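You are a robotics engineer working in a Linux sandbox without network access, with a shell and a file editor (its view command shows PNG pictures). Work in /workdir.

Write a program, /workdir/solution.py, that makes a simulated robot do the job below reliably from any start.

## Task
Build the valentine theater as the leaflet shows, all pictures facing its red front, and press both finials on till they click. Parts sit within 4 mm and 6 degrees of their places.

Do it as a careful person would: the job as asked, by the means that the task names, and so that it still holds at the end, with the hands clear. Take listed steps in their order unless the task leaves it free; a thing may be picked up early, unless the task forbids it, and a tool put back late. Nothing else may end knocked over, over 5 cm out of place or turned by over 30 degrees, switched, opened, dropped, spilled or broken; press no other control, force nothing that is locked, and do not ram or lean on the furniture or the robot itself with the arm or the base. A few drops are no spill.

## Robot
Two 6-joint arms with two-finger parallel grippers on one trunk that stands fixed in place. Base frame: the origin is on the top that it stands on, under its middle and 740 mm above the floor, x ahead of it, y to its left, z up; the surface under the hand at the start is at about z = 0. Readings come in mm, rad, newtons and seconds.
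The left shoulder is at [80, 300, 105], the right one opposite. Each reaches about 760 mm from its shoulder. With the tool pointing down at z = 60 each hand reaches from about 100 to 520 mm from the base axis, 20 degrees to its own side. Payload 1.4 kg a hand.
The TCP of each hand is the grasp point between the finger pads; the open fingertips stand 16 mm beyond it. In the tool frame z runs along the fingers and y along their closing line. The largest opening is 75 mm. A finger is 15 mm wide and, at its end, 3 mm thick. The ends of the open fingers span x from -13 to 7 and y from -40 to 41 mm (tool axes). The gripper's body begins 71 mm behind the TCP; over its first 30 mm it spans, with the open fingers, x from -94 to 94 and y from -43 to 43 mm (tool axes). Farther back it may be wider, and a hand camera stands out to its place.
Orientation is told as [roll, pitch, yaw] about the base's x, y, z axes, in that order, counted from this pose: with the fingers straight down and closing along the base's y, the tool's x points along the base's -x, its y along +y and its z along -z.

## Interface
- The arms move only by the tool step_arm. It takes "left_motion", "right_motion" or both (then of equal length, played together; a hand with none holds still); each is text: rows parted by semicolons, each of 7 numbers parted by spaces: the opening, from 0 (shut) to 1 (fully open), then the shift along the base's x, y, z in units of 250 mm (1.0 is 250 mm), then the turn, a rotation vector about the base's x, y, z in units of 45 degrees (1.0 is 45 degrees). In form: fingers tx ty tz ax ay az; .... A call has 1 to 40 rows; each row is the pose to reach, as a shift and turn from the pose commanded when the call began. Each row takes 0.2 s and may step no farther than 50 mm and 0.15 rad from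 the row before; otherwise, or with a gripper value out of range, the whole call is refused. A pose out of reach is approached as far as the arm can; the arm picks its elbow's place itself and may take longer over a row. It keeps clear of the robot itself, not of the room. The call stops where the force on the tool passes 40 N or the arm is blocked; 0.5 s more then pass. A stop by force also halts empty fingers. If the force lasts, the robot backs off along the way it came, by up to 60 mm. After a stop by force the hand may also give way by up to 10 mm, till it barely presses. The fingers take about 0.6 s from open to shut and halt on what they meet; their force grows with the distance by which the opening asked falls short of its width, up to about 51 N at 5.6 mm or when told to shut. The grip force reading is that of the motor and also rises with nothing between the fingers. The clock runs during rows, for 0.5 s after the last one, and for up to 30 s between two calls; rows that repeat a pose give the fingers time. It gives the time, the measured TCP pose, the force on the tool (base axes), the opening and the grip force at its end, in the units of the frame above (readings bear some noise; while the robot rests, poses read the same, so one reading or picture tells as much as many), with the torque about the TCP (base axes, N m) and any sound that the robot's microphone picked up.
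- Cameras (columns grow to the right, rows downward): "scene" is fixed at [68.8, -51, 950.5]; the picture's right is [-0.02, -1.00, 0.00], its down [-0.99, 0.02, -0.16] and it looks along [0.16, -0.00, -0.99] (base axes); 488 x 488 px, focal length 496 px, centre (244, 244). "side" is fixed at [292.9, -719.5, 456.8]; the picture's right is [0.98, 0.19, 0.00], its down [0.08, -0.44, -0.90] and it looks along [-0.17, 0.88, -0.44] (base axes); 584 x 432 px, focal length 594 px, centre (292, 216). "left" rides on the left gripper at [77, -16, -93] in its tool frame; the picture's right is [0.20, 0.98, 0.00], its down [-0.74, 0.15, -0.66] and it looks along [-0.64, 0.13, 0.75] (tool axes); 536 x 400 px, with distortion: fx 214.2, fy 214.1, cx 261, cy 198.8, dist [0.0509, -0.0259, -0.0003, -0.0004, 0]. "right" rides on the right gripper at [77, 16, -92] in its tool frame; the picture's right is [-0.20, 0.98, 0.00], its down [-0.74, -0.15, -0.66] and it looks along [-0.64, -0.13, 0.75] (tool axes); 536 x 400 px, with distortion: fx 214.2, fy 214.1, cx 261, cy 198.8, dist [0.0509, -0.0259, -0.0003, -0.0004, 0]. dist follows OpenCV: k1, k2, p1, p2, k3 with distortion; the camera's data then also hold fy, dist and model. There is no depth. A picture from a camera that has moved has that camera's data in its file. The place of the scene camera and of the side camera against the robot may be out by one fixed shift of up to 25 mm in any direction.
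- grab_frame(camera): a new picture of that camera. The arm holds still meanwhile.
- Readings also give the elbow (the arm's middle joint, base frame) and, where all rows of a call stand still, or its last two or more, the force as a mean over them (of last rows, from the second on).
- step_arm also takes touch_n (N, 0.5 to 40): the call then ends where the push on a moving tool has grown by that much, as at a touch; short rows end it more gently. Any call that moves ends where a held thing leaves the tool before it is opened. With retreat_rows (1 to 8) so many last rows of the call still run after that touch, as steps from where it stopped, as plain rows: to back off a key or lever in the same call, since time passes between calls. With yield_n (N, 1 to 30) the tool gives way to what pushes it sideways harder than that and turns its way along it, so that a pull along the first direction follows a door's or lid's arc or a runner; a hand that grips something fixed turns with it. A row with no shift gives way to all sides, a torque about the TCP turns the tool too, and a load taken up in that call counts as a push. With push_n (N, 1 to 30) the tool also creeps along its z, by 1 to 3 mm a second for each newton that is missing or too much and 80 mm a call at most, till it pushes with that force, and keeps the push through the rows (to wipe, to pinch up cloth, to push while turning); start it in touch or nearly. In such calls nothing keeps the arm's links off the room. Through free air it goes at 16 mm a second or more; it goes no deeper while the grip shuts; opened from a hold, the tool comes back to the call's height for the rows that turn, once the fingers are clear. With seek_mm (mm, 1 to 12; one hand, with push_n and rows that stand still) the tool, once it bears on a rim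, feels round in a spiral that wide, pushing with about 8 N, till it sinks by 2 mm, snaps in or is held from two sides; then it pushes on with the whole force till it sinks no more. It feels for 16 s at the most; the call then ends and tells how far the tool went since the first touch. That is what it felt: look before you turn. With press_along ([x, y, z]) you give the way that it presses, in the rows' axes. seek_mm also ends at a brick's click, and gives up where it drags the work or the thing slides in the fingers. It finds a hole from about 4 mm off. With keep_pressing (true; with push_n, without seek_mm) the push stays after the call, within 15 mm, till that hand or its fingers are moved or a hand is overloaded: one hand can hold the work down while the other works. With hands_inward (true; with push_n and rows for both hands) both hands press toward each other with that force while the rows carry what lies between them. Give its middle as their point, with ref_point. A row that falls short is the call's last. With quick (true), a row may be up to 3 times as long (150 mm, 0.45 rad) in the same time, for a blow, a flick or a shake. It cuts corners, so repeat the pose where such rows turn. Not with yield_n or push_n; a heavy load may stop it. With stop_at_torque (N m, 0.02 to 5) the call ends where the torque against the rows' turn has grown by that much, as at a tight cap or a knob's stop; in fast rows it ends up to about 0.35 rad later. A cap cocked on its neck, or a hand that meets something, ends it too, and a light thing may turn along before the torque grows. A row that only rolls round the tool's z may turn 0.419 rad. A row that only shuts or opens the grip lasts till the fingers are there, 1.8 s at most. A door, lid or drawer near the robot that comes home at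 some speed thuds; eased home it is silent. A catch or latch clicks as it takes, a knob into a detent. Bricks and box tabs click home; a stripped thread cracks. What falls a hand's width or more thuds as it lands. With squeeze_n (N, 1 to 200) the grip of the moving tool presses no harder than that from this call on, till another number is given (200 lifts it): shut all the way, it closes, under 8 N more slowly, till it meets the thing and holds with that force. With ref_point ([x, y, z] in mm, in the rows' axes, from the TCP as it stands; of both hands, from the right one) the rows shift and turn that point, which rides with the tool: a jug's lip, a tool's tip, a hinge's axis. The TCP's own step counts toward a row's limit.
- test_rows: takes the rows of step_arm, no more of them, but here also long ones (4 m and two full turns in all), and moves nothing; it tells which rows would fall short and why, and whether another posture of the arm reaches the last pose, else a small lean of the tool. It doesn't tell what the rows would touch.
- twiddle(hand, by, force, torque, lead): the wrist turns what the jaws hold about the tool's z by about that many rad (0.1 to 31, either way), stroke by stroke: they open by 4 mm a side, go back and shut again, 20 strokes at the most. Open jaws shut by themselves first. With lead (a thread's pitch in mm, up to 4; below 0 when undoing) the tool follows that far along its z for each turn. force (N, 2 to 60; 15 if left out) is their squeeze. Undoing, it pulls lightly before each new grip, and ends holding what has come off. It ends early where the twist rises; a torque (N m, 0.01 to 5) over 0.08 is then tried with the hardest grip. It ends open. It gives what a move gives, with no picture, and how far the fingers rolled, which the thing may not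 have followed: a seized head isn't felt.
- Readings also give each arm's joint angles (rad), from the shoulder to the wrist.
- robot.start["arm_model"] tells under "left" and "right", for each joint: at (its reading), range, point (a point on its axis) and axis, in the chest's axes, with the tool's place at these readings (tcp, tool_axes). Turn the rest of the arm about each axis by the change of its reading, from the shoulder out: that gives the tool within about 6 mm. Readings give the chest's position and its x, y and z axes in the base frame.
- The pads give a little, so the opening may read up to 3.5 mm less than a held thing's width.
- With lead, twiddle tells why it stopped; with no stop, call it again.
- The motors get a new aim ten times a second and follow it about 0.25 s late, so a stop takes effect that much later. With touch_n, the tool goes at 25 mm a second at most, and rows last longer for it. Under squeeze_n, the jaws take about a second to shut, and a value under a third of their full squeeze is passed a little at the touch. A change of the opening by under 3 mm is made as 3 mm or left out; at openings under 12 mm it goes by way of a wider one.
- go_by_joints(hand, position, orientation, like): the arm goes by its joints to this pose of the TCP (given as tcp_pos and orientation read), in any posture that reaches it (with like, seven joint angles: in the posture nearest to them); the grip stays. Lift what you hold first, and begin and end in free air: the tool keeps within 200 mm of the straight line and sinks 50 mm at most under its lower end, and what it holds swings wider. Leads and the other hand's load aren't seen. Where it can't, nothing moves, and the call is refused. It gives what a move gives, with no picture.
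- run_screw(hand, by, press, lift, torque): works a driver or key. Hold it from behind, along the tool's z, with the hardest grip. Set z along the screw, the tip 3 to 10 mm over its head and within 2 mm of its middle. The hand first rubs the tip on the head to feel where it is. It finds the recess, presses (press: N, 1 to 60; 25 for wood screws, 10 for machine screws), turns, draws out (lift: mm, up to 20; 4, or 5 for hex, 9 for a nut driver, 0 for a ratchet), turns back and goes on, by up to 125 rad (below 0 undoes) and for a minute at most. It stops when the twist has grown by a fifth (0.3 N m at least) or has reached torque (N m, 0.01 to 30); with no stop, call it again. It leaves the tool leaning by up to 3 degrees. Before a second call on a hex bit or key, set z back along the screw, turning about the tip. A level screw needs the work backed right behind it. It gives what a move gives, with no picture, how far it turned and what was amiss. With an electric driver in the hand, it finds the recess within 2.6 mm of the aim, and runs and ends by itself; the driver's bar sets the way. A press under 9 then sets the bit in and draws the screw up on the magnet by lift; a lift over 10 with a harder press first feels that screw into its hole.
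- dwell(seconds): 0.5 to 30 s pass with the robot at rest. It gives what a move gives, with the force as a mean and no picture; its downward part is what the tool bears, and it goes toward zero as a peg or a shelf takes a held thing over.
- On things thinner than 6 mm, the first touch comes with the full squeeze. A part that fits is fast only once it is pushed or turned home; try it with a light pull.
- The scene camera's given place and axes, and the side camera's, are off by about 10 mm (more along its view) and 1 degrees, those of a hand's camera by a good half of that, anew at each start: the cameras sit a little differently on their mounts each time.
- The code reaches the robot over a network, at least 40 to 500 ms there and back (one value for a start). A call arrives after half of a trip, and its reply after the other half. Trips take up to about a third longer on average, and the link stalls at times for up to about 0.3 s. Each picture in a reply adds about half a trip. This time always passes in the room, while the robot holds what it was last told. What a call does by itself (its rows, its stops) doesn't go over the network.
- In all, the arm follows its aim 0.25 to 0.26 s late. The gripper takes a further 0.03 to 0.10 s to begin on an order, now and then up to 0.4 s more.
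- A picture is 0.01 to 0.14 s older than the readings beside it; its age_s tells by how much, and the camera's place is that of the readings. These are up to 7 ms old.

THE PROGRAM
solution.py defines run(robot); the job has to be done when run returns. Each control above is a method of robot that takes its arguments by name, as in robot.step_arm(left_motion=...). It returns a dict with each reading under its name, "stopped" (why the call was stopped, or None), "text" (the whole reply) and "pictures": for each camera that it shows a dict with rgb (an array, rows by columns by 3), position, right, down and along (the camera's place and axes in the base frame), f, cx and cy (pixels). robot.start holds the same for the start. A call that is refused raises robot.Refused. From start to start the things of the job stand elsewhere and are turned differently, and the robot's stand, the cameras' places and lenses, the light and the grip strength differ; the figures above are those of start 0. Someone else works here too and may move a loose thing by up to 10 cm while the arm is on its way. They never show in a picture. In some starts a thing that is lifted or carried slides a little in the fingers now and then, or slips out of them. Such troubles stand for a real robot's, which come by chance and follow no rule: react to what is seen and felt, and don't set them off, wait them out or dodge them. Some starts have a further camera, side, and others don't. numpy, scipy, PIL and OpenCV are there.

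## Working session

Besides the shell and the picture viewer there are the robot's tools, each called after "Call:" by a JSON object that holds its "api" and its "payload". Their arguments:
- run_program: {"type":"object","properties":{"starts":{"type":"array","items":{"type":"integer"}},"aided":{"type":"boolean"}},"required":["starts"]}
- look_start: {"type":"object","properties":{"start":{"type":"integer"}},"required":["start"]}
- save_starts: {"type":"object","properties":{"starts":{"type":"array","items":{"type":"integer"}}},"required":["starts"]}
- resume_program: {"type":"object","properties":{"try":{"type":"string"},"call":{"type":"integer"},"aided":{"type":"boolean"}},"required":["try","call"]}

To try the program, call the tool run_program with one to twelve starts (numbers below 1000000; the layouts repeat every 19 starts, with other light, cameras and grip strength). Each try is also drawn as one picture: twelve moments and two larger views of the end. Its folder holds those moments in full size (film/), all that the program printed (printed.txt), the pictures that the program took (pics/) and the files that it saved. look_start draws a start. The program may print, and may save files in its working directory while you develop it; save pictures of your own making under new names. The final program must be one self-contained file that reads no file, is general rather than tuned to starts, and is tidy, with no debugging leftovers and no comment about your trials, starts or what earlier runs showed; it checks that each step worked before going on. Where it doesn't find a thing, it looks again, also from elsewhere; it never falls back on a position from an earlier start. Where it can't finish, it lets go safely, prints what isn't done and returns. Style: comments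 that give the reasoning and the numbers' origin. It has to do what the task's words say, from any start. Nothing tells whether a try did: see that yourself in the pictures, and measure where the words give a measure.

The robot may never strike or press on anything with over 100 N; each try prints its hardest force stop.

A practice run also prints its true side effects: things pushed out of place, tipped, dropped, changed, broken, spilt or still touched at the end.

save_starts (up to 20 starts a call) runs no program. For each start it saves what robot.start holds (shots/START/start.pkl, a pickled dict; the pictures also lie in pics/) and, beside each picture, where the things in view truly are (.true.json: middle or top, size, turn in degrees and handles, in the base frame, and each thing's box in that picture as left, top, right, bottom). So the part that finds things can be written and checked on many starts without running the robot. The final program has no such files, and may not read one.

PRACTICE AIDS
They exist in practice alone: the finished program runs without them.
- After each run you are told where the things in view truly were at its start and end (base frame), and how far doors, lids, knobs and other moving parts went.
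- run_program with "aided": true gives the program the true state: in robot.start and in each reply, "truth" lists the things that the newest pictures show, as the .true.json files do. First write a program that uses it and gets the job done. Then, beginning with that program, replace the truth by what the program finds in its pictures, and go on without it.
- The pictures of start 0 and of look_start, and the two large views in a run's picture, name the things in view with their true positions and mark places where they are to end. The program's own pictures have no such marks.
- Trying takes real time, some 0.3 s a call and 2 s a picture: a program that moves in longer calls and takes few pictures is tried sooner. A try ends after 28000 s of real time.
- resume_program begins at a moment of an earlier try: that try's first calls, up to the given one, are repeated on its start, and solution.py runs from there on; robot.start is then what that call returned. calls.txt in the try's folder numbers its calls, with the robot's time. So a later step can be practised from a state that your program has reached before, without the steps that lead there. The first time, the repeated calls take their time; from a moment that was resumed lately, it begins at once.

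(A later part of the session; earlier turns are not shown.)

```bash
cd /workdir; cat src/a_geom.py src/b_model.py src/d_arm.py
```

```text
"""Builds the valentine theater.

The arms' readings are off by millimetres and degrees, and the parts fit with about 0.4 mm to a side.  So all
is measured by eye: a model of the kit is laid over the edges in every picture, and one Kalman filter learns
from that where the parts are and how each arm errs.  What is left over is found by feel.

Lengths are in mm.  Places are told in the board's frame: the origin on the table under the board's middle,
x from the red front toward the leaflet, y to the left, z up.  A part's own frame has its origin in the middle
of its foot, and the board's axes when it stands with its picture to the front.
"""
import contextlib
import copy
import itertools
import math

import cv2
import numpy as np
from scipy.ndimage import gaussian_filter1d, minimum_filter
from scipy.optimize import linprog
from scipy.spatial import ConvexHull
from scipy.spatial.transform import Rotation

# ---------------------------------------------------------------- poses
# A pose is a 4 x 4 matrix; a twist is a shift and a rotation vector, six numbers.

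DEG = math.pi / 180
DOWN = np.diag([-1.0, 1.0, -1.0])  # the tool's axes with the fingers straight down


def rot(vector):
    return cv2.Rodrigues(np.asarray(vector, float))[0]


def rx(degrees):
    return rot([degrees * DEG, 0, 0])


def ry(degrees):
    return rot([0, degrees * DEG, 0])


def rz(degrees):
    return rot([0, 0, degrees * DEG])


def pose(R=None, at=(0, 0, 0)):
    T = np.eye(4)
    if R is not None:
        T[:3, :3] = R
    T[:3, 3] = at
    return T


def shift(x, y, z):
    return pose(None, (x, y, z))


def inv(T):
    return pose(T[:3, :3].T, -T[:3, :3].T @ T[:3, 3])


def apply(T, points):
    return np.asarray(points, float) @ T[:3, :3].T + T[:3, 3]


def nudge(T, twist):
    """T shifted, and turned about its own origin."""
    return pose(rot(twist[3:]) @ T[:3, :3], T[:3, 3] + twist[:3])


def gap(A, B):
    """The twist that nudges B onto A."""
    return np.r_[A[:3, 3] - B[:3, 3], Rotation.from_matrix(A[:3, :3] @ B[:3, :3].T).as_rotvec()]


def carry(arm):
    """Turns a twist about one point into the twist about a second point, which lies at arm from the first."""
    M = np.eye(6)
    M[:3, 3:] = [[0, arm[2], -arm[1]], [-arm[2], 0, arm[0]], [arm[1], -arm[0], 0]]
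    return M


def both(R):
    """Turns a twist's two halves by R."""
    return np.kron(np.eye(2), R)


def spread(mm, degrees):
    """The covariance of a twist with these standard deviations (one for all axes, or three)."""
    return np.diag(np.r_[np.ones(3) * mm, np.ones(3) * degrees * DEG] ** 2)


def heading(T):
    return math.atan2(T[1, 0], T[0, 0]) / DEG


def norm(vector):
    return float(np.linalg.norm(vector))


# ---------------------------------------------------------------- the kit and the hand
# Sizes were measured by fitting these shapes to many close views.  Colours need only be about right: they
# tell which way an edge's contrast goes.

COLOURS = dict(table=(158, 147, 130), room=(165, 158, 143), paper=(210, 201, 180), black=(80, 77, 73),
               board=(196, 172, 132), holder=(178, 155, 118), stage=(200, 160, 114), slot=(122, 94, 70),
               red=(172, 77, 78), hole=(85, 58, 54), wall=(248, 229, 196), hearts=(227, 199, 186),
               groove=(95, 86, 75), peg=(215, 160, 100), gold=(165, 127, 65), heart=(227, 193, 112),
               rim=(200, 188, 170), back=(175, 150, 122), pink=(235, 188, 180), yellow=(215, 188, 105),
               curtain=(155, 72, 74), blue=(150, 190, 212), green=(112, 143, 108),
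               cat=(218, 202, 185), cut=(160, 148, 132), dress=(172, 80, 90))


class Solid:
    """The convex hull of some points.  Without a colour it only hides what is behind it.  Of a smooth one
    just the outline shows.  xp='red' paints the face that looks along +x, yn='red' the one along -y."""

    def __init__(self, points, colour, smooth=False, edges=True, **faces):
        self.points = np.array(points, float)
        hull = ConvexHull(self.points)
        _, first, face = np.unique(np.round(hull.equations, 4) + 0.0, axis=0, return_index=True, return_inverse=True)
        self.normals, self.offsets = hull.equations[first, :3], hull.equations[first, 3]
        self.smooth, self.painted = smooth, colour is not None
        self.colours = np.tile(np.array(COLOURS[colour or 'black'], float), (len(first), 1))
        for (axis, sign), paint in faces.items():
            self.colours[self.normals[:, 'xyz'.index(axis)] * (1 if sign == 'p' else -1) > 0.9] = COLOURS[paint]
        face = face.ravel()
        found = [(*np.delete(corners, k), face[i], face[j]) for i, corners in enumerate(hull.simplices)
                 for k, j in enumerate(hull.neighbors[i]) if face[i] < face[j]]
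        self.edges = np.array(found if edges and self.painted else [], int).reshape(-1, 4)  # 2 points, 2 faces


def box(xs, ys, zs, colour, **more):
    return Solid([(x, y, z) for x in xs for y in ys for z in zs], colour, **more)


def lathe(profile, colour, x=0, y=0, sides=16):
    """An upright round solid from (radius, height) pairs."""
    turns = np.arange(sides) * 2 * math.pi / sides
    return Solid([(x + r * math.cos(a), y + r * math.sin(a), z) for r, z in profile for a in turns], colour, smooth=True)


def cutout(outline, colour, xs=(-1.5, 1.5), **more):
    """A convex piece of sheet, or of the print on it, from its (y, z) outline."""
    return Solid([(x, y, z) for y, z in outline for x in xs], colour, **more)


class Shape:
    """What a thing looks like (solids), and the boxes (x, y and z ranges) that the arms keep clear of."""

    def __init__(self, solids, *boxes):
        self.solids = solids
        self.boxes = np.array(boxes, float).reshape(-1, 3, 2)
        grids = [np.meshgrid(*[np.linspace(a, b, 2 + int((b - a) / 16)) for a, b in ranges]) for ranges in self.boxes]
        self.cloud = np.concatenate([np.stack(g, -1).reshape(-1, 3) for g in grids]) if 0 < self.boxes.size < 20 else None


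BOARD_TOP, SLOT_FLOOR, STAGE_TOP, WALL_TOP, ROOF_TOP = 6.0, 12.0, 26.0, 134.3, 138.8
MIDDLE, WALL_Y, PEG_Y, GROOVE_STEP = 10.1, 63.5, 66.1, 22.0  # of the built theater
BALL_Z = 24.4  # the middle of a finial's ball
RACK = dict(pink=-25, yellow=13, curtain=51, blue=89, green=127)  # x of the cards' holders, which are at y = -195
CARDS = ('blue', 'yellow', 'green', 'pink', 'curtain')  # the leaflet's steps 3 to 7, from the back to the front


def stage_shape():
    # The top edges are rounded, so the slots' rims show 0.8 mm under the top.
    z, y0, y1, x0, x1 = (SLOT_FLOOR, 25.2), 56.64, 70.36, -51.9, 72.1
    return Shape([box((-86, 82), (-82, 82), (BOARD_TOP, SLOT_FLOOR), 'stage'),
                  box((-72, x1), (-y1, y1), (BOARD_TOP, SLOT_FLOOR + 0.05), 'slot', edges=False),
                  box((x0, x1), (-y0, y0), z, 'stage', yp='slot', yn='slot'),
                  box((x1, 82), (-y1, y1), z, 'stage', xn='slot'),
                  box((x0, 82), (y1, 82), z, 'stage', yn='slot'),
                  box((x0, 82), (-82, -y1), z, 'stage', yp='slot'),
                  box((-86, x0), (-18.5, 82), z, 'red', yn='hole', xp='hole'),
                  box((-86, x0), (-82, -41.5), z, 'red', yp='hole', xp='hole'),
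                  box((-86, -71.85), (-41.5, -18.5), z, 'red', xp='hole'),
                  box((-68.3, x0), (-41.5, -18.5), z, 'red', xn='hole')],
                 ((-86, 82), (-82, 82), (BOARD_TOP, STAGE_TOP)))


def board_shape():
    solids = [box((-160, 160), (-300, 300), (0, BOARD_TOP), 'board')]
    for s in (-1, 1):
        solids += [box((37, 107), (y + 7.8 * s, y + 15.6 * s), (BOARD_TOP, 16.7), 'holder') for y in (150, 230)]
        solids += [box((x + 2.1 * s, x + 8.1 * s), (y - 11, y + 11), (BOARD_TOP, 18.1), 'holder')
                   for x in RACK.values() for y in (-240, -150)]
        solids += [box((-100 + 2.1 * s, -100 + 8.1 * s), (y - 14, y + 14), (BOARD_TOP, 16), 'holder', edges=False)
                   for y in (-188, -262)]
    holders = [((37, 107), (y - 16, y + 16), (0, 17)) for y in (150, 230)] + [((-108, -92), (y - 14, y + 14), (0, 16)) for y in (-188, -262)]
    holders += [((x - 8, x + 8), (y - 11, y + 11), (0, 18)) for x in RACK.values() for y in (-240, -150)]
    return Shape(solids, ((-160, 160), (-300, 300), (0, BOARD_TOP)), *holders)


def wall_shape():
    cuts = [-61.9] + [k * GROOVE_STEP + s * 1.68 for k in range(-2, 3) for s in (-1, 1)] + [61.9]
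    ribs = [box(cuts[2 * k:2 * k + 2], (-6.44, -0.8), (15, 122.3), 'wall',
                xn='groove' if k > 0 else 'wall', xp='groove' if k < 5 else 'wall') for k in range(6)]
    return Shape(ribs + [box((-61.9, 61.9), (-0.8, 6.72), (0, 122.3), 'wall', yp='hearts', yn='groove'),
                         box((-61.9, 61.9), (-6.44, -0.8), (0, 15), 'wall', zp='groove'),
                         lathe([(3.55, 122.3), (3.55, 136.5), (2.8, 138.8), (1.2, 140)], 'peg', y=2.6)],
                 ((-62, 62), (-6.5, 6.5), (0, 122)), ((-3.5, 3.5), (-1, 6), (122, 140)))


def roof_shape():
    z = (4.45, 20)
    return Shape([box((-65.9, 65.9), (-80.2, 80.2), (0, 4.45), 'red'),
                  box((-8.9, 8.9), (10.3, 30.1), z, 'red', yn='hole'), box((-8.9, 8.9), (-30.1, -10.3), z, 'red', yp='hole'),
                  box((1.9, 8.9), (-10.3, 10.3), z, 'red', xn='hole'), box((-8.9, -1.9), (-10.3, 10.3), z, 'red', xp='hole'),
                  box((-1.9, 1.9), (-10.3, 10.3), (4.45, 4.6), 'hole', edges=False)]
                 + [lathe([(4.36, 3), (4.36, 4.47)], 'slot', y=y) for y in (-66.2, 66.2)],
                 ((-66, 66), (-80, 80), (0, 4.5)), ((-9, 9), (-30, 30), (4.5, 20.5)))


def card_shape(colour):
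    return Shape([box((-1.5, 1.5), (-62, 62), (0, 108.1), 'rim', xn=colour, xp='back')], ((-1.5, 1.5), (-62, 62), (0, 108)))


def finial_shape():
    ball = [(9.95 * math.sin(a), BALL_Z - 9.95 * math.cos(a)) for a in np.radians(np.arange(30, 180, 20))]
    return Shape([lathe(ball, 'gold'), lathe([(8, 0), (8, 13), (5.3, 17)], 'gold')],
                 ((-7, 7), (-7, 7), (0, 15)), ((-9.5, 9.5), (-9.5, 9.5), (15, 34)))


def cat_shape():
    def mirrored(*half):
        return [(s * y, z) for y, z in half for s in (-1, 1)]

    sheet = (mirrored((11, 0), (11, 18.9)), mirrored((4.9, 18.9), (4.9, 29)), mirrored((7, 29), (10, 32), (9.2, 45)),
             mirrored((9.2, 45), (11.4, 49.5), (8.3, 58)), mirrored((7.4, 58), (7.4, 67)),
             [(9.6, 66.5), (9, 71.5), (2, 74.5), (-6, 74), (-11.2, 70), (-9.5, 67)], [(-8, 29), (-12, 30), (-13.3, 36), (-9, 38)])
    printed = ((mirrored((6.5, 30.2), (8.9, 33), (8, 45)), 'dress'), (mirrored((8, 45), (10.1, 49.3), (7.3, 56.5), (4.5, 58)), 'dress'),
               (mirrored((5.9, 40.7), (5.9, 50.2)), 'cat'), (mirrored((1.3, 50.2), (4.2, 58.1)), 'cat'),
               ([(8.3, 67.8), (7, 71.5), (1, 73.2), (-5.5, 72.6), (-9.7, 70), (-9, 68.8)], 'dress'))
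    return Shape([cutout(piece, 'cut', xn='cat', xp='back') for piece in sheet]
                 + [cutout(piece, colour, (-1.52 - 0.01 * k, -1.5)) for k, (piece, colour) in enumerate(printed)],
                 ((-1.5, 1.5), (-11.4, 11.4), (0, 75)))


def heart_shape():
    lobe = [(11.7 + 13.1 * math.cos(a), 45.2 + 13.1 * math.sin(a)) for a in np.radians(np.linspace(-43, 150, 10))] + [(0, 14)]
    return Shape([cutout([(-10, 0), (10, 0), (10, 25), (-10, 25)], 'heart')]
                 + [cutout([(s * y, z) for y, z in lobe], 'heart') for s in (-1, 1)],
                 ((-1.5, 1.5), (-10, 10), (0, 26)), ((-1.5, 1.5), (-25, 25), (26, 58.5)))


SHAPES = dict(board=board_shape(), stage=stage_shape(), wall_a=wall_shape(), wall_b=wall_shape(), roof=roof_shape(),
              finial_a=finial_shape(), finial_b=finial_shape(), cat=cat_shape(), heart=heart_shape(),
              **{colour: card_shape(colour) for colour in CARDS})
# The table, the room's wall behind the leaflet, and the cloth to the left of the board.
SHAPES['room'] = Shape([box((-450, 420), (-700, 700), (-20, 0), 'table', edges=False)],
                       ((-900, 900), (-900, 900), (-50, 0)), ((400, 450), (-900, 900), (0, 900)),
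                       ((-140, 160), (335, 540), (0, 55)), ((330, 375), (-215, 215), (0, 265)))
# The leaflet, in a frame whose x runs up its slope.
SHAPES['leaflet'] = Shape([box((0, 325), (-210, 210), (-3, 0), 'paper', edges=False)], ((0, 327), (-220, 220), (-40, 2)))
LEAFLET = pose(ry(-54.2), (168, 0, 0))

PADS = np.array([0, 0, 5.0])  # the middle between the pads, in the tool frame
# A finger's cross-sections in the tool frame: z, then its x range, then its y range outward from the pad.
FINGER = np.array([(13.6, -6, 6.5, -0.2, 2.3), (-13.7, -28, 7.1, 0.5, 6.8), (-32, -43.7, 7.2, 1.4, 14.4),
                   (-53.4, -90, 7.3, 2.3, 23.2)])


def finger_solids(side):
    return [Solid([(x, side * y, z) for z, *ranges in FINGER[k:k + 2] for x in ranges[:2] for y in ranges[2:]], 'black')
            for k in range(3)] + [box((-95, 8), (side * 2, side * 26), (-72, -52), None)]


def finger_cloud():
    """Points on the finger that lies on the tool's +y side."""
    points = []
    for z in (15.5, 9, 2, -5, -13, -22, -32, -42, -52, -62):
        back, front, inner, outer = (np.interp(-z, -FINGER[:, 0], FINGER[:, k]) for k in range(1, 5))
        points += [(x, y, z) for x in np.linspace(back, front, 2 + int((front - back) / 14)) for y in (inner, outer)]
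    return np.array(points)


FINGERS = {side: finger_solids(side) for side in (-1, 1)}
FINGER_CLOUD = finger_cloud()
PALM = [box((-94, 8), (-47, 47), (-90, -59), None), box((-88, -12), (-31, 31), (-200, -90), None)]
STALK = [Solid([(x + a, y + b, z + c) for x, y, z, r in ((-15, 0, -127, 6), (82, 0, -112, 28))
                for a in (-r, r) for b in (-r, r) for c in (-r, r)], None)]
# Balls (x, y, z, radius) round the rails, the motor and the camera's stalk.
PALM_BALLS = np.array([(x, y, -75, 16) for x in (-78, -55, -32, -9) for y in (-31, -10, 10, 31)]
                      + [(-44, 0, -105, 33), (-44, 0, -135, 33), (-80, 0, -103, 19), (10, 0, -123, 13), (40, 0, -118, 16)], float)


# ---------------------------------------------------------------- an arm's geometry
# From robot.start["arm_model"].  Angles are counted as on the right arm, the fifth from its middle.

UPPER_ARM, FOREARM, CROOK, WRIST, TOOL = 264.0, 252.24, 0.2402, 73.9, np.array([43.9, 0.0, 166.5])
# The elbow is kept from straightening, where the robot's own solver gives up.
LIMITS = np.array([(-2.4, 2.4), (-1.2, 2.05), (0.48, 2.9), (-1.535, 1.535), (-1.535, 1.535), (-2.059, 2.059)])
# How far each joint gives (rad for each N m): in its motor, as found by pressing, and unread beyond its motor,
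# as fitted to camera poses.
SERVO, FLEX = np.array([3, 3, 3, 70, 65, 70]) / 1000, np.array([0, 0.7, 1, 4.5, 12.5, 0]) / 1000
SIDE = dict(left=1, right=-1)
OTHER = dict(left='right', right='left')
FIRST_JOINT = {hand: shift(60, 300 * side, 105) for hand, side in SIDE.items()}  # in the robot's base frame


def spin(axis, angles):
    R = np.zeros(np.shape(angles) + (3, 3))
    i, j = (axis + 1) % 3, (axis + 2) % 3
    R[..., axis, axis] = 1
    R[..., i, i] = R[..., j, j] = np.cos(angles)
    R[..., j, i], R[..., i, j] = np.sin(angles), -np.sin(angles)
    return R


class Links:
    """The places of an arm's joints for the angles q (one set, or a row of them); base is its first joint's pose."""

    def __init__(self, base, q):
        self.swing = base[:3, :3] @ spin(2, q[..., 0])
        self.upper = self.swing @ spin(1, q[..., 1])
        self.fore = self.swing @ spin(1, q[..., 1] + q[..., 2] - CROOK)
        self.last = self.swing @ spin(1, q[..., 1] + q[..., 2] + q[..., 3])
        self.R = self.last @ spin(0, q[..., 4]) @ spin(2, q[..., 5])
        self.shoulder = base[:3, 3] + 20 * self.swing[..., 0]
        self.elbow = self.shoulder + UPPER_ARM * self.upper[..., 2]
        self.wrist = self.elbow + FOREARM * self.fore[..., 2]
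        self.knuckle = self.wrist + WRIST * self.last[..., 2]
        self.tcp = self.knuckle + self.R @ TOOL
        self.pivots = (base[:3, 3], self.shoulder, self.elbow, self.wrist, self.knuckle, self.knuckle)
        self.axes = (base[:3, 2], *[self.swing[..., 1]] * 3, self.last[..., 0], self.R[..., 2])

    def tool(self):
        return pose(self.R, self.tcp)

    def jacobian(self):
        return np.r_[np.cross(self.axes, self.tcp - np.array(self.pivots)).T, np.array(self.axes).T]

    def sag(self):
        """How far each joint gives under the arm's weight, beyond what its motor reads (rad)."""
        kilos = np.array([1.3, 1.2, 0.45, 0.4, 0.7])
        middles = np.array([(self.shoulder + self.elbow) / 2, 0.45 * self.elbow + 0.55 * self.wrist,
                            (self.wrist + self.knuckle) / 2, self.knuckle + 15 * self.R[:, 2], self.knuckle + 75 * self.R[:, 2]])
        levers = [kilos[k:] @ (middles[k:] - self.pivots[k + 1]) for k in range(5)]
        torques = 0.00981 * (np.cross(levers, (0, 0, -1)) * self.axes[1:]).sum(1)
        return np.r_[0, torques] * FLEX


def solve(base, T):
    """The joint angles that put the tool at T.  Out of reach, the elbow comes out straight, beyond its limit."""
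    T = inv(base) @ T
    x, y, z = T[:3, 3] - T[:3, :3] @ TOOL
    swing = math.atan2(y, x)
    R = spin(2, -swing) @ T[:3, :3]
    pitch = (math.atan2(R[0, 2], R[2, 2]) + math.pi / 2) % (2 * math.pi) - math.pi / 2
    out, up = math.hypot(x, y) - 20 - WRIST * math.sin(pitch), z - WRIST * math.cos(pitch)
    bend = math.acos(min(1, max(-1, (out ** 2 + up ** 2 - UPPER_ARM ** 2 - FOREARM ** 2) / (2 * UPPER_ARM * FOREARM))))
    lean = math.atan2(out, up) - math.atan2(FOREARM * math.sin(bend), UPPER_ARM + FOREARM * math.cos(bend))
    return np.array([swing, lean, bend + CROOK, pitch - lean - bend - CROOK,
                     math.asin(min(1, max(-1, -R[1, 2]))), math.atan2(R[1, 0], R[1, 1])])


def leeway(q):
    """The least distance of any joint from its limits (rad)."""
    return float(np.minimum(q - LIMITS[:, 0], LIMITS[:, 1] - q).min())


LINK_BOXES = dict(upper=((-45, 45), (-45, 45), (-60, UPPER_ARM + 45)), fore=((-75, 35), (-42, 42), (-40, FOREARM + 40)),
                  last=((-85, 36), (-36, 36), (-36, WRIST + 36)))
LINK_SOLIDS = {link: [box(*ranges, None)] for link, ranges in LINK_BOXES.items()}
```

```bash
cd /workdir; cat src/e_belief.py src/g_hands.py src/i_eyes.py
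```

```text
# ---------------------------------------------------------------- what is known, and how well

SLACK = spread(0.6, 0.13)  # what the model of an arm's errors leaves unexplained in a new posture


class Belief:
    """A Kalman filter.  Each entry has six degrees of freedom, and is a pose or a list of six numbers:
    a thing's or a fixed camera's pose (a held part's in the tool frame), and for each hand its base, the
    offsets of its joints, its camera's mount and its slack (a twist of the tool)."""

    def __init__(self):
        self.value, self.span, self.cov = {}, {}, np.zeros((0, 0))
        self.holder = {}  # part -> the hand that it rides with
        self.angles, self.opening, self.play = {}, {}, dict(left=0.0, right=0.0)
        self.rng = np.random.default_rng(0)

    def set(self, name, value, cov):
        """Starts an entry afresh, unrelated to the others."""
        if name not in self.span:
            self.span[name] = slice(len(self.cov), len(self.cov) + 6)
            self.cov = np.pad(self.cov, (0, 6))
        s = self.span[name]
        self.value[name] = np.array(value, float)
        self.cov[s, :] = self.cov[:, s] = 0
        self.cov[s, s] = cov

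    def loosen(self, names, cov):
        """These things may have moved as one, by a twist with this spread: a held part about the pads, others
        about the first one's origin."""
        pivot = PADS if names[0] in self.holder else self.value[names[0]][:3, 3]
        G = np.zeros((len(self.cov), 6))
        for name in names:
            G[self.span[name]] = carry(self.value[name][:3, 3] - pivot)
        self.cov = self.cov + G @ cov @ G.T

    def strain(self, hand):
        """A push bends the arm beyond its motors, which the readings don't show."""
        self.cov[self.span[hand + ' slack'], self.span[hand + ' slack']] += SLACK

    def changed(self, values, change):
        return {name: (nudge if v.ndim == 2 else np.add)(v, change[self.span[name]]) for name, v in values.items()}

    def read_arm(self, hand, angles, opening):
        """Takes a hand's new readings.  Its slack is kept over a short way and forgotten over a long one."""
        step = angles - self.angles.get(hand, angles)
        self.angles[hand], self.opening[hand] = angles, opening
        self.play[hand] = float(np.clip(self.play[hand] - 0.5 * step[0], -0.0013, 0.0013))  # the first joint's backlash
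        if hand + ' slack' in self.span:
            kept, s = math.exp(-norm(step) / 0.35), self.span[hand + ' slack']
            self.value[hand + ' slack'] *= kept
            self.cov[s, :] *= kept
            self.cov[:, s] *= kept
            self.cov[s, s] += (1 - kept ** 2) * SLACK

    def error(self, hand, angles):
        """By how much the true angles exceed the read ones."""
        return self.value[hand + ' joints'] + Links(self.value[hand + ' base'], angles).sag() + np.eye(6)[0] * self.play[hand]

    def links(self, hand):
        return Links(self.value[hand + ' base'], self.angles[hand] + self.error(hand, self.angles[hand]))

    def tool(self, hand):
        return nudge(self.links(hand).tool(), self.value[hand + ' slack'])

    def angles_for(self, hand, T):
        """The angles that the motors read when the tool truly is at T."""
        q = solve(self.value[hand + ' base'], T)
        return q - self.error(hand, q - self.value[hand + ' joints'])

    def rider(self, name):
        """The hand that a part or a camera rides with, if any."""
        return self.holder.get(name) or next((hand for hand in SIDE if name == hand + ' camera'), None)

    def pose(self, name):
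        hand = self.rider(name)
        return self.tool(hand) @ self.value[name] if hand else self.value[name]

    def tool_rows(self, hand):
        """How the state twists the tool."""
        rows, links = np.zeros((6, len(self.cov))), self.links(hand)
        rows[:, self.span[hand + ' base']] = carry(links.tcp - self.value[hand + ' base'][:3, 3])
        rows[:, self.span[hand + ' joints']] = links.jacobian()
        rows[:, self.span[hand + ' slack']] = np.eye(6)
        return rows

    def rows(self, name):
        """How the state twists a thing or a camera."""
        rows, hand = np.zeros((6, len(self.cov))), self.rider(name)
        R = self.tool(hand)[:3, :3] if hand else np.eye(3)
        rows[:, self.span[name]] = both(R)
        return rows + carry(R @ self.value[name][:3, 3]) @ self.tool_rows(hand) if hand else rows

    def doubt(self, name):
        rows = self.rows(name)
        return rows @ self.cov @ rows.T

    def put(self, part, T, cov):
        """The part now stands by itself at T."""
        self.holder.pop(part, None)
        self.set(part, T, cov)

    def sunk(self, part, held, mm):
        """How a part sits in the fingers after sliding straight down from the pose held."""
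        return shift(*-mm * self.tool(self.holder[part])[2, :3]) @ held

    def forget(self, part):
        self.holder.pop(part, None)
        self.value.pop(part, None)

    def things(self):
        return [name for name in SHAPES if name in self.value]

    def bodies(self, camera):
        """All that this camera may see: name -> (solids, pose)."""
        bodies = {name: (SHAPES[name].solids, self.pose(name)) for name in self.things()}
        for hand in SIDE:
            if hand + ' base' in self.value:
                links, tool = self.links(hand), self.tool(hand)
                for side in (-1, 1):
                    bodies[f'{hand} finger {side}'] = (FINGERS[side], tool @ shift(0, side * self.opening[hand] / 2, 0))
                bodies[hand + ' palm'] = (PALM if camera == hand + ' camera' else PALM + STALK, tool)
                for link, start in (('upper', links.shoulder), ('fore', links.elbow), ('last', links.wrist)):
                    bodies[f'{hand} {link}'] = (LINK_SOLIDS[link], pose(getattr(links, link), start))
        return bodies

    def edges(self, view, names):
        """The named things' edges in a view, and how the state moves each of their points."""
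        view.T = self.pose(view.name)
        bodies = self.bodies(view.name)
        E = Edges(view, bodies, names)
        J = -E.moves(view.T[:3, 3]) @ self.rows(view.name)
        for name in set(E.body):
            if name in self.span:
                moves = E.moves(bodies[name][1][:3, 3])[E.body == name] @ self.rows(name)
            else:  # a finger
                hand = name.split()[0]
                moves = E.moves(self.tool(hand)[:3, 3])[E.body == name] @ self.tool_rows(hand)
            J[E.body == name] += moves
        # A point is good to 0.45 px; the points of one edge share 0.2 px and 0.12 mm of bias besides.
        E.weight = 1 / (0.45 ** 2 + np.bincount(E.line)[E.line] * (0.2 ** 2 + (0.12 * view.f[0] / E.z) ** 2))
        return E, J

    @staticmethod
    def refine(sets, change, mean, cov, widths):
        """Gauss-Newton from change on, under the prior (mean, cov).  sets: edges, their rows, the points to use."""
        for width in widths:
            H, pull = np.zeros(cov.shape), np.zeros(len(cov))
            for E, J, used in sets:
                offset, merit = E.pick(J @ change, width)
                weighted = J.T * (merit * E.weight * used)
                H, pull = H + weighted @ J, pull + weighted @ (offset - J @ mean)
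            after = np.linalg.solve(np.eye(len(cov)) + cov @ H, cov)
            change = mean + after @ pull
        return change, (after + after.T) / 2

    def catch(self, views, names, unsure):
        """A first, wide-reaching fit: in each view the camera by the things that are known well, then the
        unsure things by themselves.  Gives the change of state and leaves the filter as it was."""
        before, cov, total = self.value, self.cov, np.zeros(len(self.cov))
        for view in views:
            E, J = self.edges(view, names)
            doubt = np.sqrt(((J @ cov) * J).sum(1))
            if len(doubt) < 8 or np.percentile(doubt, 98) < 1.0:
                continue
            E.match(np.clip(3 * np.percentile(doubt, 98), 5, 45))
            change = np.zeros(len(cov))
            for used in (~np.isin(E.body, unsure), np.isin(E.body, unsure)):
                i = np.flatnonzero(used)
                if len(i) < 8:
                    continue
                guess = change
                if np.percentile(((J[i] @ cov) * J[i]).sum(1), 90) > 1:
                    guess = change + E.search(i, J[i], J[i] @ change, cov, self.rng)
                guess, after = self.refine([(E, J, used)], guess, change, cov, (1.5, 1.0))
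                if E.pick(J @ guess, 1.5)[1][i].mean() > 0.3:
                    change, cov = guess, 0.97 * after + 0.03 * cov * (np.abs(J @ guess).max() > 8)
            total += change
            self.value = self.changed(before, total)
        self.value = before
        return total

    def see(self, views, unsure=(), names=None):
        """Learns from pictures that were taken with nothing moving.  Gives, for each thing and each camera, how
        well its edges were met (0 to 1; a right fit has over 0.5) and how many points told so."""
        names = names or self.things()
        before, total = self.value, self.catch(views, names, unsure)
        for _ in range(4):
            self.value = self.changed(before, total)
            sets = [(E, J) for E, J in (self.edges(view, names) for view in views) if len(J)]
            for E, J in sets:
                E.match(3)
            change, cov = self.refine([(E, J, 1) for E, J in sets], 0 * total, -total, self.cov, (1.6, 1.2, 0.9, 0.8))
            total = total + change
            if all(np.percentile(np.abs(J @ change), 97) < 0.8 for E, J in sets):
                break
        self.value, self.cov = self.changed(before, total), cov
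        merits = {name: [] for name in [*names, *[view.name for view in views]]}
        for E, J in sets:
            merit = E.pick(J @ change, 1.0)[1]
            merits[E.view.name] += list(merit)
            for name in set(E.body):
                merits[name] += list(merit[E.body == name])
        return {name: (float(np.mean(m)) if m else 0.0, len(m)) for name, m in merits.items()}



# ---------------------------------------------------------------- moving and looking

class Trouble(Exception):
    """A step didn't work."""


class Dropped(Trouble):
    """A part has left the fingers."""


ROW = np.r_[[250.0] * 3, [45 * DEG] * 3]  # the units of step_arm's rows
OPEN = 75.0


class Hands:
    """Moves the hands to true poses in the board's frame, and keeps the belief up to date."""

    def __init__(self, robot, belief):
        self.robot, self.belief = robot, belief
        self.reading, self.reply = {}, None
        self.note(robot.start)
        self.aim = dict(self.reading)  # what the next call's rows count from, in the terms of the readings
        self.grip = dict(left=OPEN, right=OPEN)
        self.lenses = {hand: View(hand + ' camera', robot.start['pictures'][hand]) for hand in SIDE}

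    def note(self, reply):
        self.reply = reply
        for hand in SIDE:
            R = Rotation.from_euler('xyz', reply[hand + '_orientation']).as_matrix() @ DOWN
            self.reading[hand] = pose(R, reply[hand + '_tcp_pos'])
            self.belief.read_arm(hand, solve(FIRST_JOINT[hand], self.reading[hand]), reply[hand + '_gripper_width'])

    def play(self, hand, aims, **options):
        """Commands these poses, one a row."""
        for k in range(0, len(aims), 40):
            rows = [(self.grip[hand] / OPEN, *gap(T, self.aim[hand]) / ROW) for T in aims[k:k + 40]]
            text = '; '.join(' '.join(f'{v:.5f}' for v in row) for row in rows)
            self.note(self.robot.step_arm(**{hand + '_motion': text}, **options))
            self.aim[hand] = aims[k:k + 40][-1]
            if hand in self.belief.holder.values() and (self.belief.opening[hand] < 0.8 or 'left the tool' in str(self.reply['stopped'])):
                self.aim[hand] = self.reading[hand]
                raise Dropped(f'a part slipped out of the {hand} hand')
            if self.reply['stopped'] or any('out of reach' in key for key in self.reply):
                self.aim[hand] = self.reading[hand]
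                raise Trouble(f'the {hand} hand was stopped: {self.reply["stopped"] or "out of reach"}')

    def glide(self, hand, aims):
        """Plays aims in free air.  The arm comes to rest a little off its aim, about half of it by chance;
        counting the next rows from nearer to where it is makes up for the other half."""
        self.play(hand, aims)
        if not self.touches(hand):
            self.aim[hand] = nudge(self.aim[hand], 0.6 * gap(self.reading[hand], self.aim[hand]))

    def as_read(self, hand, T, give=0.0):
        """What the readings say when the tool truly is at T.  With give (a push in N times the joints' give):
        where they would have to be aimed for the tool to press straight down there."""
        q = self.belief.angles_for(hand, nudge(T, -self.belief.value[hand + ' slack']))
        return Links(FIRST_JOINT[hand], q - give * Links(FIRST_JOINT[hand], q).jacobian()[2] / 1000).tool()

    def line(self, hand, tools, step=6.0):
        """Aims along straight lines from the present aim through these true poses, about step mm a row."""
        aims = [self.aim[hand]]
        for T in tools:
            start = aims[-1]
            twist = gap(self.as_read(hand, T), start)
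            count = 1 + int(max(norm(twist[:3]), 300 * norm(twist[3:])) / step)
            aims += [nudge(start, twist * (k + 1) / count) for k in range(count)]
        return aims[1:]

    def slide(self, hand, *tools, step=6.0):
        """Goes straight through free air."""
        self.glide(hand, self.line(hand, tools, step))

    def settle(self, hand, T, mm=0.4, degrees=0.3, tries=4):
        """Works the tool to T against the joints' friction."""
        for _ in range(tries):
            off = gap(T, self.belief.tool(hand))
            if norm(off[:3]) < mm and norm(off[3:]) < degrees * DEG:
                break
            self.slide(hand, T)

    def space(self, hand, **more):
        """The room for this hand as it is now, with what it holds."""
        held = [apply(self.belief.value[part], SHAPES[part].cloud) for part, holder in self.belief.holder.items() if holder == hand]
        return Space(self.belief, hand, max(self.belief.opening[hand], self.grip[hand]), held[0] if held else None, **more)

    def way(self, hand, T, margin=16.0):
        return self.space(hand).route(self.belief.angles[hand], self.belief.angles_for(hand, T), margin)

    def travel(self, hand, T, margin=16.0):
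        """Goes round whatever is in the way."""
        way = next(filter(None, (self.way(hand, T, least) for least in sorted({margin, 16.0, 8.0}, reverse=True))), None)
        if way is None:
            raise Trouble(f'no free way for the {hand} hand')
        aims = []
        for a, b in zip(way, way[1:]):
            # Each stretch starts and ends slowly, so that the arm, which trails its aim, cuts no corner.
            L = Links(FIRST_JOINT[hand], np.linspace(a, b, 21))
            length = max(np.linalg.norm(np.diff(L.tcp, axis=0), axis=1).max() / 42, np.linalg.norm(np.diff(L.R, axis=0), axis=(1, 2)).max() / 0.185)
            count = int(20 * length * math.pi / 2) + 2
            aims += [Links(FIRST_JOINT[hand], a + (b - a) * (1 - math.cos(math.pi * (k + 1) / count)) / 2).tool() for k in range(count)]
        self.glide(hand, aims)

    def lift(self, hand):
        """The upward force on the tool (N)."""
        return self.reply[hand + '_ft_force'][2]

    def touches(self, hand):
        """In free air the force reads 0 with a noise of 0.85 N along each axis."""
        return norm(self.reply[hand + '_ft_force']) > 4.5

    def raised(self, hand, T, mm):
        """The tool pose T made higher by up to mm, as far as the arm reaches."""
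        poses = (shift(0, 0, z) @ T for z in np.arange(mm, 0, -3))
        return next((U for U in poses if leeway(self.belief.angles_for(hand, U)) > 0.04), T)

    def fingers(self, hand, opening, **options):
        self.grip[hand] = opening
        self.play(hand, [self.aim[hand]] * 3, **options)
        return self.belief.opening[hand]

    def view(self, camera):
        picture = self.robot.grab_frame(camera=camera)['pictures'][camera]
        return View(camera + ' camera', picture)

class Eyes:
    """Chooses where to look from, and looks."""

    def __init__(self, hands):
        self.hands, self.belief = hands, hands.belief

    def look(self, *cameras):
        return [self.hands.view(camera) for camera in cameras]

    def follow(self, views, *moves):
        """Learns from views in which things may have moved.  A move is their names, its likely size (about the
        pads, for a held part) and, if the first of them may be somewhere else altogether, its pose there.
        One fit keeps all near where it was, and one for each move reaches that wide.  Edges mislead where they
        are few, so a wide fit has to be clearly better.  Gives the fit of each thing."""
        belief, trials = self.belief, []
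        for names, doubt in {names[0]: (names, doubt) for names, doubt, *_ in reversed(moves)}.values():
            belief.loosen(names, 0.05 ** 2 * doubt)
        for names, doubt, *elsewhere in moves:
            wide = copy.deepcopy(belief)
            wide.value.update(zip(names, elsewhere))
            wide.loosen(names, doubt)
            trials.append((names, wide))
        near = best = belief.see(views, moves[0][0])
        lead = 6  # in well-met edge points; a wrong fit has a merit of about 0.25
        for names, wide in trials:
            fits = wide.see(views, names)
            gain = sum((fits[name][0] - 0.29) * fits[name][1] - (near[name][0] - 0.25) * near[name][1] for name in names)
            if gain > lead:
                say('WIDE', names[0], round(gain), np.round(near[names[0]], 2), np.round(fits[names[0]], 2), tw(gap(wide.pose(names[0]), belief.pose(names[0]))))
                lead, best, belief.value, belief.cov = gain, fits, wide.value, wide.cov
        return best

    def vantages(self, hand, target, distances, margin, count, more=()):
        """Tool poses from which the hand's camera has the target before it, clear of the fingers, each at the
        first of these distances at which there is room."""
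        belief, rng, found = self.belief, self.belief.rng, []
        space, eye = self.hands.space(hand, more=more), belief.value[hand + ' camera'][:3, 3]
        x, y = (target - belief.value[hand + ' base'][:3, 3])[:2]
        for _ in range(600):
            R = rz(math.atan2(y, x) / DEG + rng.normal(0, 40)) @ ry(rng.uniform(-80, 15)) @ rx(rng.normal(0, 15)) @ DOWN
            sight = R @ (rng.uniform(-0.8, -0.15), rng.normal(0, 0.3), 1)
            for distance in distances:
                T = pose(R, target - sight / norm(sight) * distance - R @ eye)
                free, clear = space.rating([T])
                if free > 0.12 and clear > margin:
                    found.append(T)
                    break
            if len(found) == count:
                break
        return found

    def doubt_after(self, hand, T, moves, rows):
        """The variance that would be left in rows(belief) after these moves and a look from the tool pose T.
        Faint edges count little: the light may well wipe them out."""
        trial = copy.deepcopy(self.belief)
        trial.read_arm(hand, trial.angles_for(hand, T), trial.opening[hand])
        for names, doubt in moves:
            trial.loosen(names, doubt)
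        E, J = trial.edges(self.hands.lenses[hand], [name for names, _ in moves for name in names])
        weight = 0.6 * E.weight * np.minimum(E.contrast / 0.6, 1) ** 2
        cov = np.linalg.solve(np.eye(len(trial.cov)) + trial.cov @ (J.T * weight) @ J, trial.cov)
        return float(np.trace(rows(trial) @ cov @ rows(trial).T))

    def watch(self, hand, target, moves, rows, more=()):
        """Takes the hand to where its camera tells most about rows(belief).  Tells whether there is such a place."""
        places = self.vantages(hand, np.array(target, float), range(120, 330, 25), 22, 20, more)
        for T in sorted(places, key=lambda T: self.doubt_after(hand, T, moves, rows))[:3]:
            if self.hands.way(hand, T):
                self.hands.travel(hand, T)
                return True
        return False

    def rise(self, hand):
        """From the start, where the fingers may hang between the walls, straight up; the arm gets no higher
        than 170 mm unless it also tilts the tool."""
        hands, start = self.hands, self.hands.reading[hand]
        aims = [pose(ry(-np.interp(z, (150, 170, 300), (0, 10, 45))) @ start[:3, :3], (*start[:2, 3], z))
                for z in np.linspace(start[2, 3], 300, 16)[1:]]
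        hands.play(hand, aims)

    def calibrate(self, hand):
        """Learns the camera's mount from the fingers' outlines, and the arm's errors from views of the kit."""
        belief, fingers, good = self.belief, [f'{hand} finger {side}' for side in (-1, 1)], 0
        for attempt in range(9):
            # Until a first view has fitted, the arm's place is unsure by some 20 mm, so it keeps far off.
            target = np.array((0, SIDE[hand] * (0, -70, 90, -20)[good], 30.0))
            places = self.vantages(hand, target, (210, 260, 310) if good else (280, 320, 360), 30 if good else 60, 12)
            steep = [T for T in places if T[2, 2] < -0.85] or places
            places = places if good > 1 else steep  # with the fingers before the light board
            places.sort(key=lambda T: -norm(belief.angles_for(hand, T) - belief.angles[hand]) * (good > 0))
            place = next((T for T in places if self.hands.way(hand, T)), None)
            if place is None:
                continue
            self.hands.grip[hand] = (OPEN, 25, 50, OPEN)[good]
            self.hands.travel(hand, place, margin=25 if good else 50)
            view, before = self.hands.view(hand), (belief.value, belief.cov.copy())
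            met = belief.see([view], names=fingers)[view.name][0], belief.see([view])[view.name][0]
            if min(met) > 0.42:
                good += 1
            else:
                belief.value, belief.cov = before
            if good == 4:
                return
        if good < 2:
            raise Trouble(f"the {hand} hand's camera doesn't make out the kit")
```

```bash
cd /workdir; ls runs | tail -30; grep -n "" runs/016_start48/said.txt | sed -n 1,400p | grep -n -i -E "pink|curtain|feel|TROUBLE|left |lowered|check|hover" | sed -n 55,130p | cut -c1-260
```

```text
013_start26
013_start27
013_start29
013_start30
013_start31
013_start33
013_start34
013_start36
015_start14
015_start17
015_start18
015_start21
015_start23
015_start27
015_start33
015_start34
015_start36
015_start37
016_start21
016_start38
016_start39
016_start40
016_start41
016_start43
016_start44
016_start45
016_start47
016_start48
016_start50
016_start54
116:116:[385] check [ 0.4 74. ] moved [-0.17  0.03  0.24 -0.03 -0.15 -0.01] since taken [-0.27  0.06  0.31]
117:117:[385] lowered [ 0.12  2.27 26.06  0.63 -0.04  0.05]
118:118:[388] feel True [(25.7, 3.7, 4.2), (24.5, 5.5, 7.1), (23.1, 7.1, 10.1)] max 10.1 [-0.17  2.7  23.13  0.93 -0.41 -0.01]
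119:119:[391] check [ 0.41 68.  ] moved [-0.05  0.04  0.11 -0.04 -0.04 -0.01] since taken [-0.33  0.11  0.42]
120:120:[391] lowered [ 0.09  2.45 24.6   0.73 -0.15  0.14]
121:121:[404] feel True [(11.3, 1.3, 0.6), (9.4, 2.4, 0.4), (5.4, 1.4, -0.6), (4.5, 2.0, -0.5), (2.2, 1.2, 1.9), (0.8, 1.3, 0.0), (-0.7, 1.3, 0.2), (-1.2, 2.3, 2.6), (-1.8, 3.2, 4.4)] max 5.6 [ 0.03  1.14 -1.82  0.4  -0.1   0.09]
122:122:[409] left pink [ 0.37 55.  ] [-0.01  0.26  0.    0.04  0.05 -0.19]
125:125:[412] mark curtain
126:126:[412] PLAN curtain right hd90 t43 at(0, 0, 98) 0 False None 3.11
127:127:[414] WIDE curtain 18 [ 0.08 86.  ] [ 0.33 85.  ] [-1.97 -0.3  -0.    0.   -0.02  0.2 ]
128:128:[414] approach curtain [ 0.33 85.  ] [-1.98 -0.28  0.01  0.   -0.01  0.22]
129:129:[418] approach curtain [ 0.34 97.  ] [-0.   -0.34 -0.   -0.   -0.01 -0.01]
133:133:[424] mark curtain over
134:134:[432] check [  0.62 189.  ] moved [-1.2  -0.07  0.54  0.01 -0.44 -0.  ] since taken [-0.64  0.03  0.  ]
135:135:[432] hover [ 0. -0. -0.] off [ 0.18 -0.27 -0.13  0.33  0.36 -0.1 ]
136:136:[441] feel False [(108.4, 0.1, 1.2), (106.5, -0.6, 1.1), (105.1, -0.8, 0.5), (103.7, -1.0, 0.5), (102.7, -0.8, -0.5), (101.9, -0.4, 0.5)] max 1.2 [  1.02  -0.24 101.91  -0.06  -0.11  -0.21]
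137:137:[448] feel True [(96.8, -1.1, 0.6), (89.1, 0.2, -1.3), (79.6, -0.3, -0.4), (71.0, 0.1, 0.0), (65.0, 3.1, 3.5), (57.1, 4.2, 5.3), (50.1, 6.2, 7.9)] max 7.9 [ 1.98  1.93 50.08  0.63 -0.69 -0.22]
139:139:[451] check [  0.45 148.  ] moved [ 0.51  0.24 -0.59 -0.11  0.16  0.01] since taken [-0.12  0.28 -0.58]
140:140:[451] lowered [ 2.8   4.51 51.6   0.24 -0.37 -0.44]
141:141:[453] feel True [(50.8, 3.2, 4.3), (45.8, 7.2, 8.8)] max 8.8 [ 2.8   5.41 45.78  1.46 -0.84 -0.08]
142:142:[456] check [  0.45 132.  ] moved [ 0.3   0.07 -0.37 -0.01  0.09  0.01] since taken [ 0.18  0.34 -0.95]
143:143:[456] lowered [ 3.33  5.26 47.2   0.87 -0.35 -0.13]
144:144:[458] feel True [(46.9, 3.7, 3.1), (42.4, 8.2, 10.2)] max 10.2 [ 3.08  6.07 42.38  1.63 -1.02 -0.08]
145:145:[461] check [  0.47 123.  ] moved [ 0.14 -0.02 -0.33  0.02  0.07  0.01] since taken [ 0.32  0.32 -1.28]
146:146:[461] lowered [ 3.64  5.54 44.1   0.97 -0.62 -0.16]
147:147:[464] feel True [(43.8, 3.7, 4.0), (39.6, 8.5, 10.9), (33.4, 11.4, 16.3)] max 16.3 [ 3.61  7.34 33.44  2.41 -1.2  -0.07]
148:148:[467] check [  0.42 104.  ] moved [-0.11 -0.18 -0.17  0.08  0.06 -0.06] since taken [ 0.21  0.14 -1.45]
149:149:[467] lowered [ 4.01  6.97 35.59  1.57 -0.68 -0.43]
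150:150:[467] TROUBLE the curtain stops 33 mm above its place
153:153:[471] mark curtain over
155:155:[479] check [  0.44 228.  ] moved [ 0.24  0.03  0.22 -0.02  0.11  0.06] since taken [ 0.31  0.15 -1.06]
156:156:[479] hover [ 0.  0. -0.] off [-0.5  -6.78 -0.95 -0.24 -0.04 -0.59]
157:157:[488] feel False [(108.8, 0.5, 0.3), (107.1, 0.0, -1.1), (106.8, 0.9, 0.6), (105.1, 0.4, 0.3), (104.3, 0.8, 0.8), (102.8, 0.5, 0.6)] max 0.8 [  0.51  -0.67 102.76  -0.44  -0.14  -0.09]
158:158:[503] feel True [(45.2, 0.4, 1.0), (36.0, 0.2, -0.4), (27.0, 0.2, 0.7), (22.1, 0.1, 0.4), (19.2, 0.2, 1.2), (16.6, 0.6, 0.5), (15.1, 2.1, 2.2), (14.0, 4.0, 5.3), (12.7, 5.7, 9.5)] max 9.5 [-1.23  0.55 12.67  0.19 -0.2   0.14]
159:159:[506] check [ 0.53 61.  ] moved [ 0.24 -0.   -0.1   0.01  0.12  0.01] since taken [ 0.55  0.14 -1.16]
160:160:[506] lowered [-0.56  0.97 14.   -0.05 -0.12 -0.36]
161:161:[509] feel True [(14.0, 2.0, 1.7), (13.2, 4.2, 5.5), (12.1, 6.1, 10.5)] max 10.5 [-0.57  1.02 12.13  0.28  0.16 -0.22]
162:162:[512] check [ 0.52 64.  ] moved [ 0.25  0.01 -0.21 -0.02  0.16 -0.04] since taken [ 0.79  0.15 -1.37]
163:163:[512] lowered [-0.72  1.1  13.45  0.02  0.19 -0.29]
164:164:[515] feel True [(13.6, 2.2, 0.8), (13.0, 4.5, 6.5), (11.6, 6.1, 10.3)] max 10.3 [-0.6   1.42 11.59  0.36  0.09 -0.25]
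165:165:[518] check [ 0.53 62.  ] moved [ 0.19 -0.02 -0.16  0.01  0.12 -0.01] since taken [ 0.98  0.13 -1.53]
166:166:[518] lowered [-0.58  1.52 12.76  0.1   0.15 -0.26]
167:167:[523] feel True [(13.1, 2.3, -0.2), (12.3, 4.5, 5.6), (11.2, 6.4, 11.2), (10.9, 6.9, 8.2), (9.9, 7.4, 12.9)] max 12.9 [-1.36  2.13  9.92  0.55  0.14 -0.26]
168:168:[528] WIDE curtain 58 [  0.08 114.  ] [  0.61 123.  ] [ 0.33  0.99 10.88  0.05  0.12 -0.63]
169:169:[528] left curtain [  0.61 123.  ] [ 0.06  0.96 10.83  0.06  0.09 -0.57]
170:170:[528] TROUBLE the curtain stands 11 mm too high
171:171:[531] mark curtain
172:172:[531] PLAN curtain right hd90 t43 at(0, 0, 98) 0 False None 3.11
173:173:[533] approach curtain [ 0.42 42.  ] [-0.35  0.21  0.22  0.06  0.1   0.24]
174:174:[536] approach curtain [ 0.39 34.  ] [-0.19  0.18  0.04  0.1   0.06  0.12]
178:178:[542] mark curtain over
179:179:[550] check [  0.63 196.  ] moved [-0.52 -0.14 -0.4   0.1  -0.45 -0.07] since taken [ 0.55  0.03 -0.84]
180:180:[550] hover [-0.  0. -0.] off [-0.23 -0.62  0.07  0.27 -0.11  0.24]
181:181:[559] feel False [(108.3, -0.0, -1.4), (106.5, -0.6, -0.2), (105.5, -0.4, -0.7), (104.6, -0.1, 0.5), (103.3, -0.2, 0.2), (101.8, -0.5, 1.2)] max 1.2 [ -0.13   0.38 101.8   -0.01  -0.08  -0.1 ]
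182:182:[573] feel True [(52.7, -0.1, 0.3), (43.8, 0.0, 0.2), (35.2, 0.4, 0.1), (26.1, 0.3, 1.0), (22.1, 0.1, -0.6), (20.3, 1.3, -0.2), (16.8, 0.8, 0.7), (14.0, 1.0, 3.0), (12.3, 2.3, 6.6)] max 6.6 [ 0.13  1.12 12.34  0.24 -0.16 -0.01]
183:183:[576] check [ 0.42 86.  ] moved [-0.2  -0.05  0.09  0.03 -0.1  -0.01] since taken [ 0.35 -0.02 -0.75]
184:184:[576] lowered [ 0.32  1.8  13.64  0.19 -0.27  0.45]
185:185:[579] feel True [(13.6, 2.0, 4.2), (12.4, 3.8, 5.9), (10.9, 5.3, 9.1)] max 9.1 [-0.2   2.31 10.91  0.5  -0.33  0.48]
186:186:[582] check [ 0.5 85. ] moved [-0.14 -0.01 -0.01  0.01  0.04  0.02] since taken [ 0.21 -0.03 -0.76]
187:187:[582] lowered [ 0.26  2.55 11.92  0.41 -0.31  0.4 ]
188:188:[585] feel True [(11.9, 2.0, 2.7), (11.3, 4.4, 5.7), (10.0, 6.0, 10.2)] max 10.2 [-0.16  3.26 10.01  0.83 -0.41  0.34]
189:189:[588] check [ 0.51 84.  ] moved [-0.3  -0.04  0.    0.    0.06  0.02] since taken [-0.1  -0.07 -0.75]
190:190:[588] lowered [ 0.24  3.14 11.53  0.85 -0.33  0.26]
191:191:[592] feel True [(11.6, 2.1, 1.0), (10.6, 4.1, 7.4), (10.0, 6.0, 6.9), (8.9, 6.4, 12.7)] max 12.7 [-0.4   3.46  8.94  1.08 -0.4   0.33]
192:192:[597] WIDE curtain 44 [  0.15 111.  ] [  0.56 126.  ] [ 0.79  1.3  10.94  0.7  -0.36 -0.08]
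193:193:[597] left curtain [  0.56 126.  ] [ 0.68  1.39 10.92  0.63 -0.36  0.17]
194:194:[597] TROUBLE the curtain stands 11 mm too high
195:195:[600] mark curtain
196:196:[600] PLAN curtain right hd90 t43 at(0, 0, 98) 0 False None 3.13
197:197:[602] approach curtain [ 0.4 35. ] [-0.04  0.01  0.1  -0.02 -0.    0.14]
198:198:[605] approach curtain [ 0.29 30.  ] [ 0.03 -0.01  0.14 -0.04  0.01  0.05]
202:202:[613] mark curtain over
203:203:[621] check [  0.51 208.  ] moved [-0.75 -0.04 -0.26  0.08 -0.48  0.02] since taken [ 0.45  0.13 -1.14]
204:204:[621] hover [-0.  0. -0.] off [-0.16 -0.35  1.    0.41 -0.1  -0.3 ]
205:205:[630] feel False [(108.7, 0.4, 0.7), (107.4, 0.3, 0.9), (106.5, 0.6, 0.8), (105.2, 0.5, -0.2), (104.4, 0.9, 1.0), (102.8, 0.5, 0.4)] max 1.0 [ -0.01  -0.22 102.83   0.13   0.1    0.06]
206:206:[646] feel True [(36.1, 0.3, 0.7), (27.7, 0.9, -0.1), (22.7, 0.7, 1.0), (20.0, 1.0, -0.5), (16.9, 0.9, -1.4), (14.5, 1.5, 0.9), (11.6, 1.6, 1.8), (10.9, 3.9, 4.4), (9.4, 5.4, 8.8)] max 8.8 [-0.11  1.    9.42  0.64 -0.15  0.06]
```

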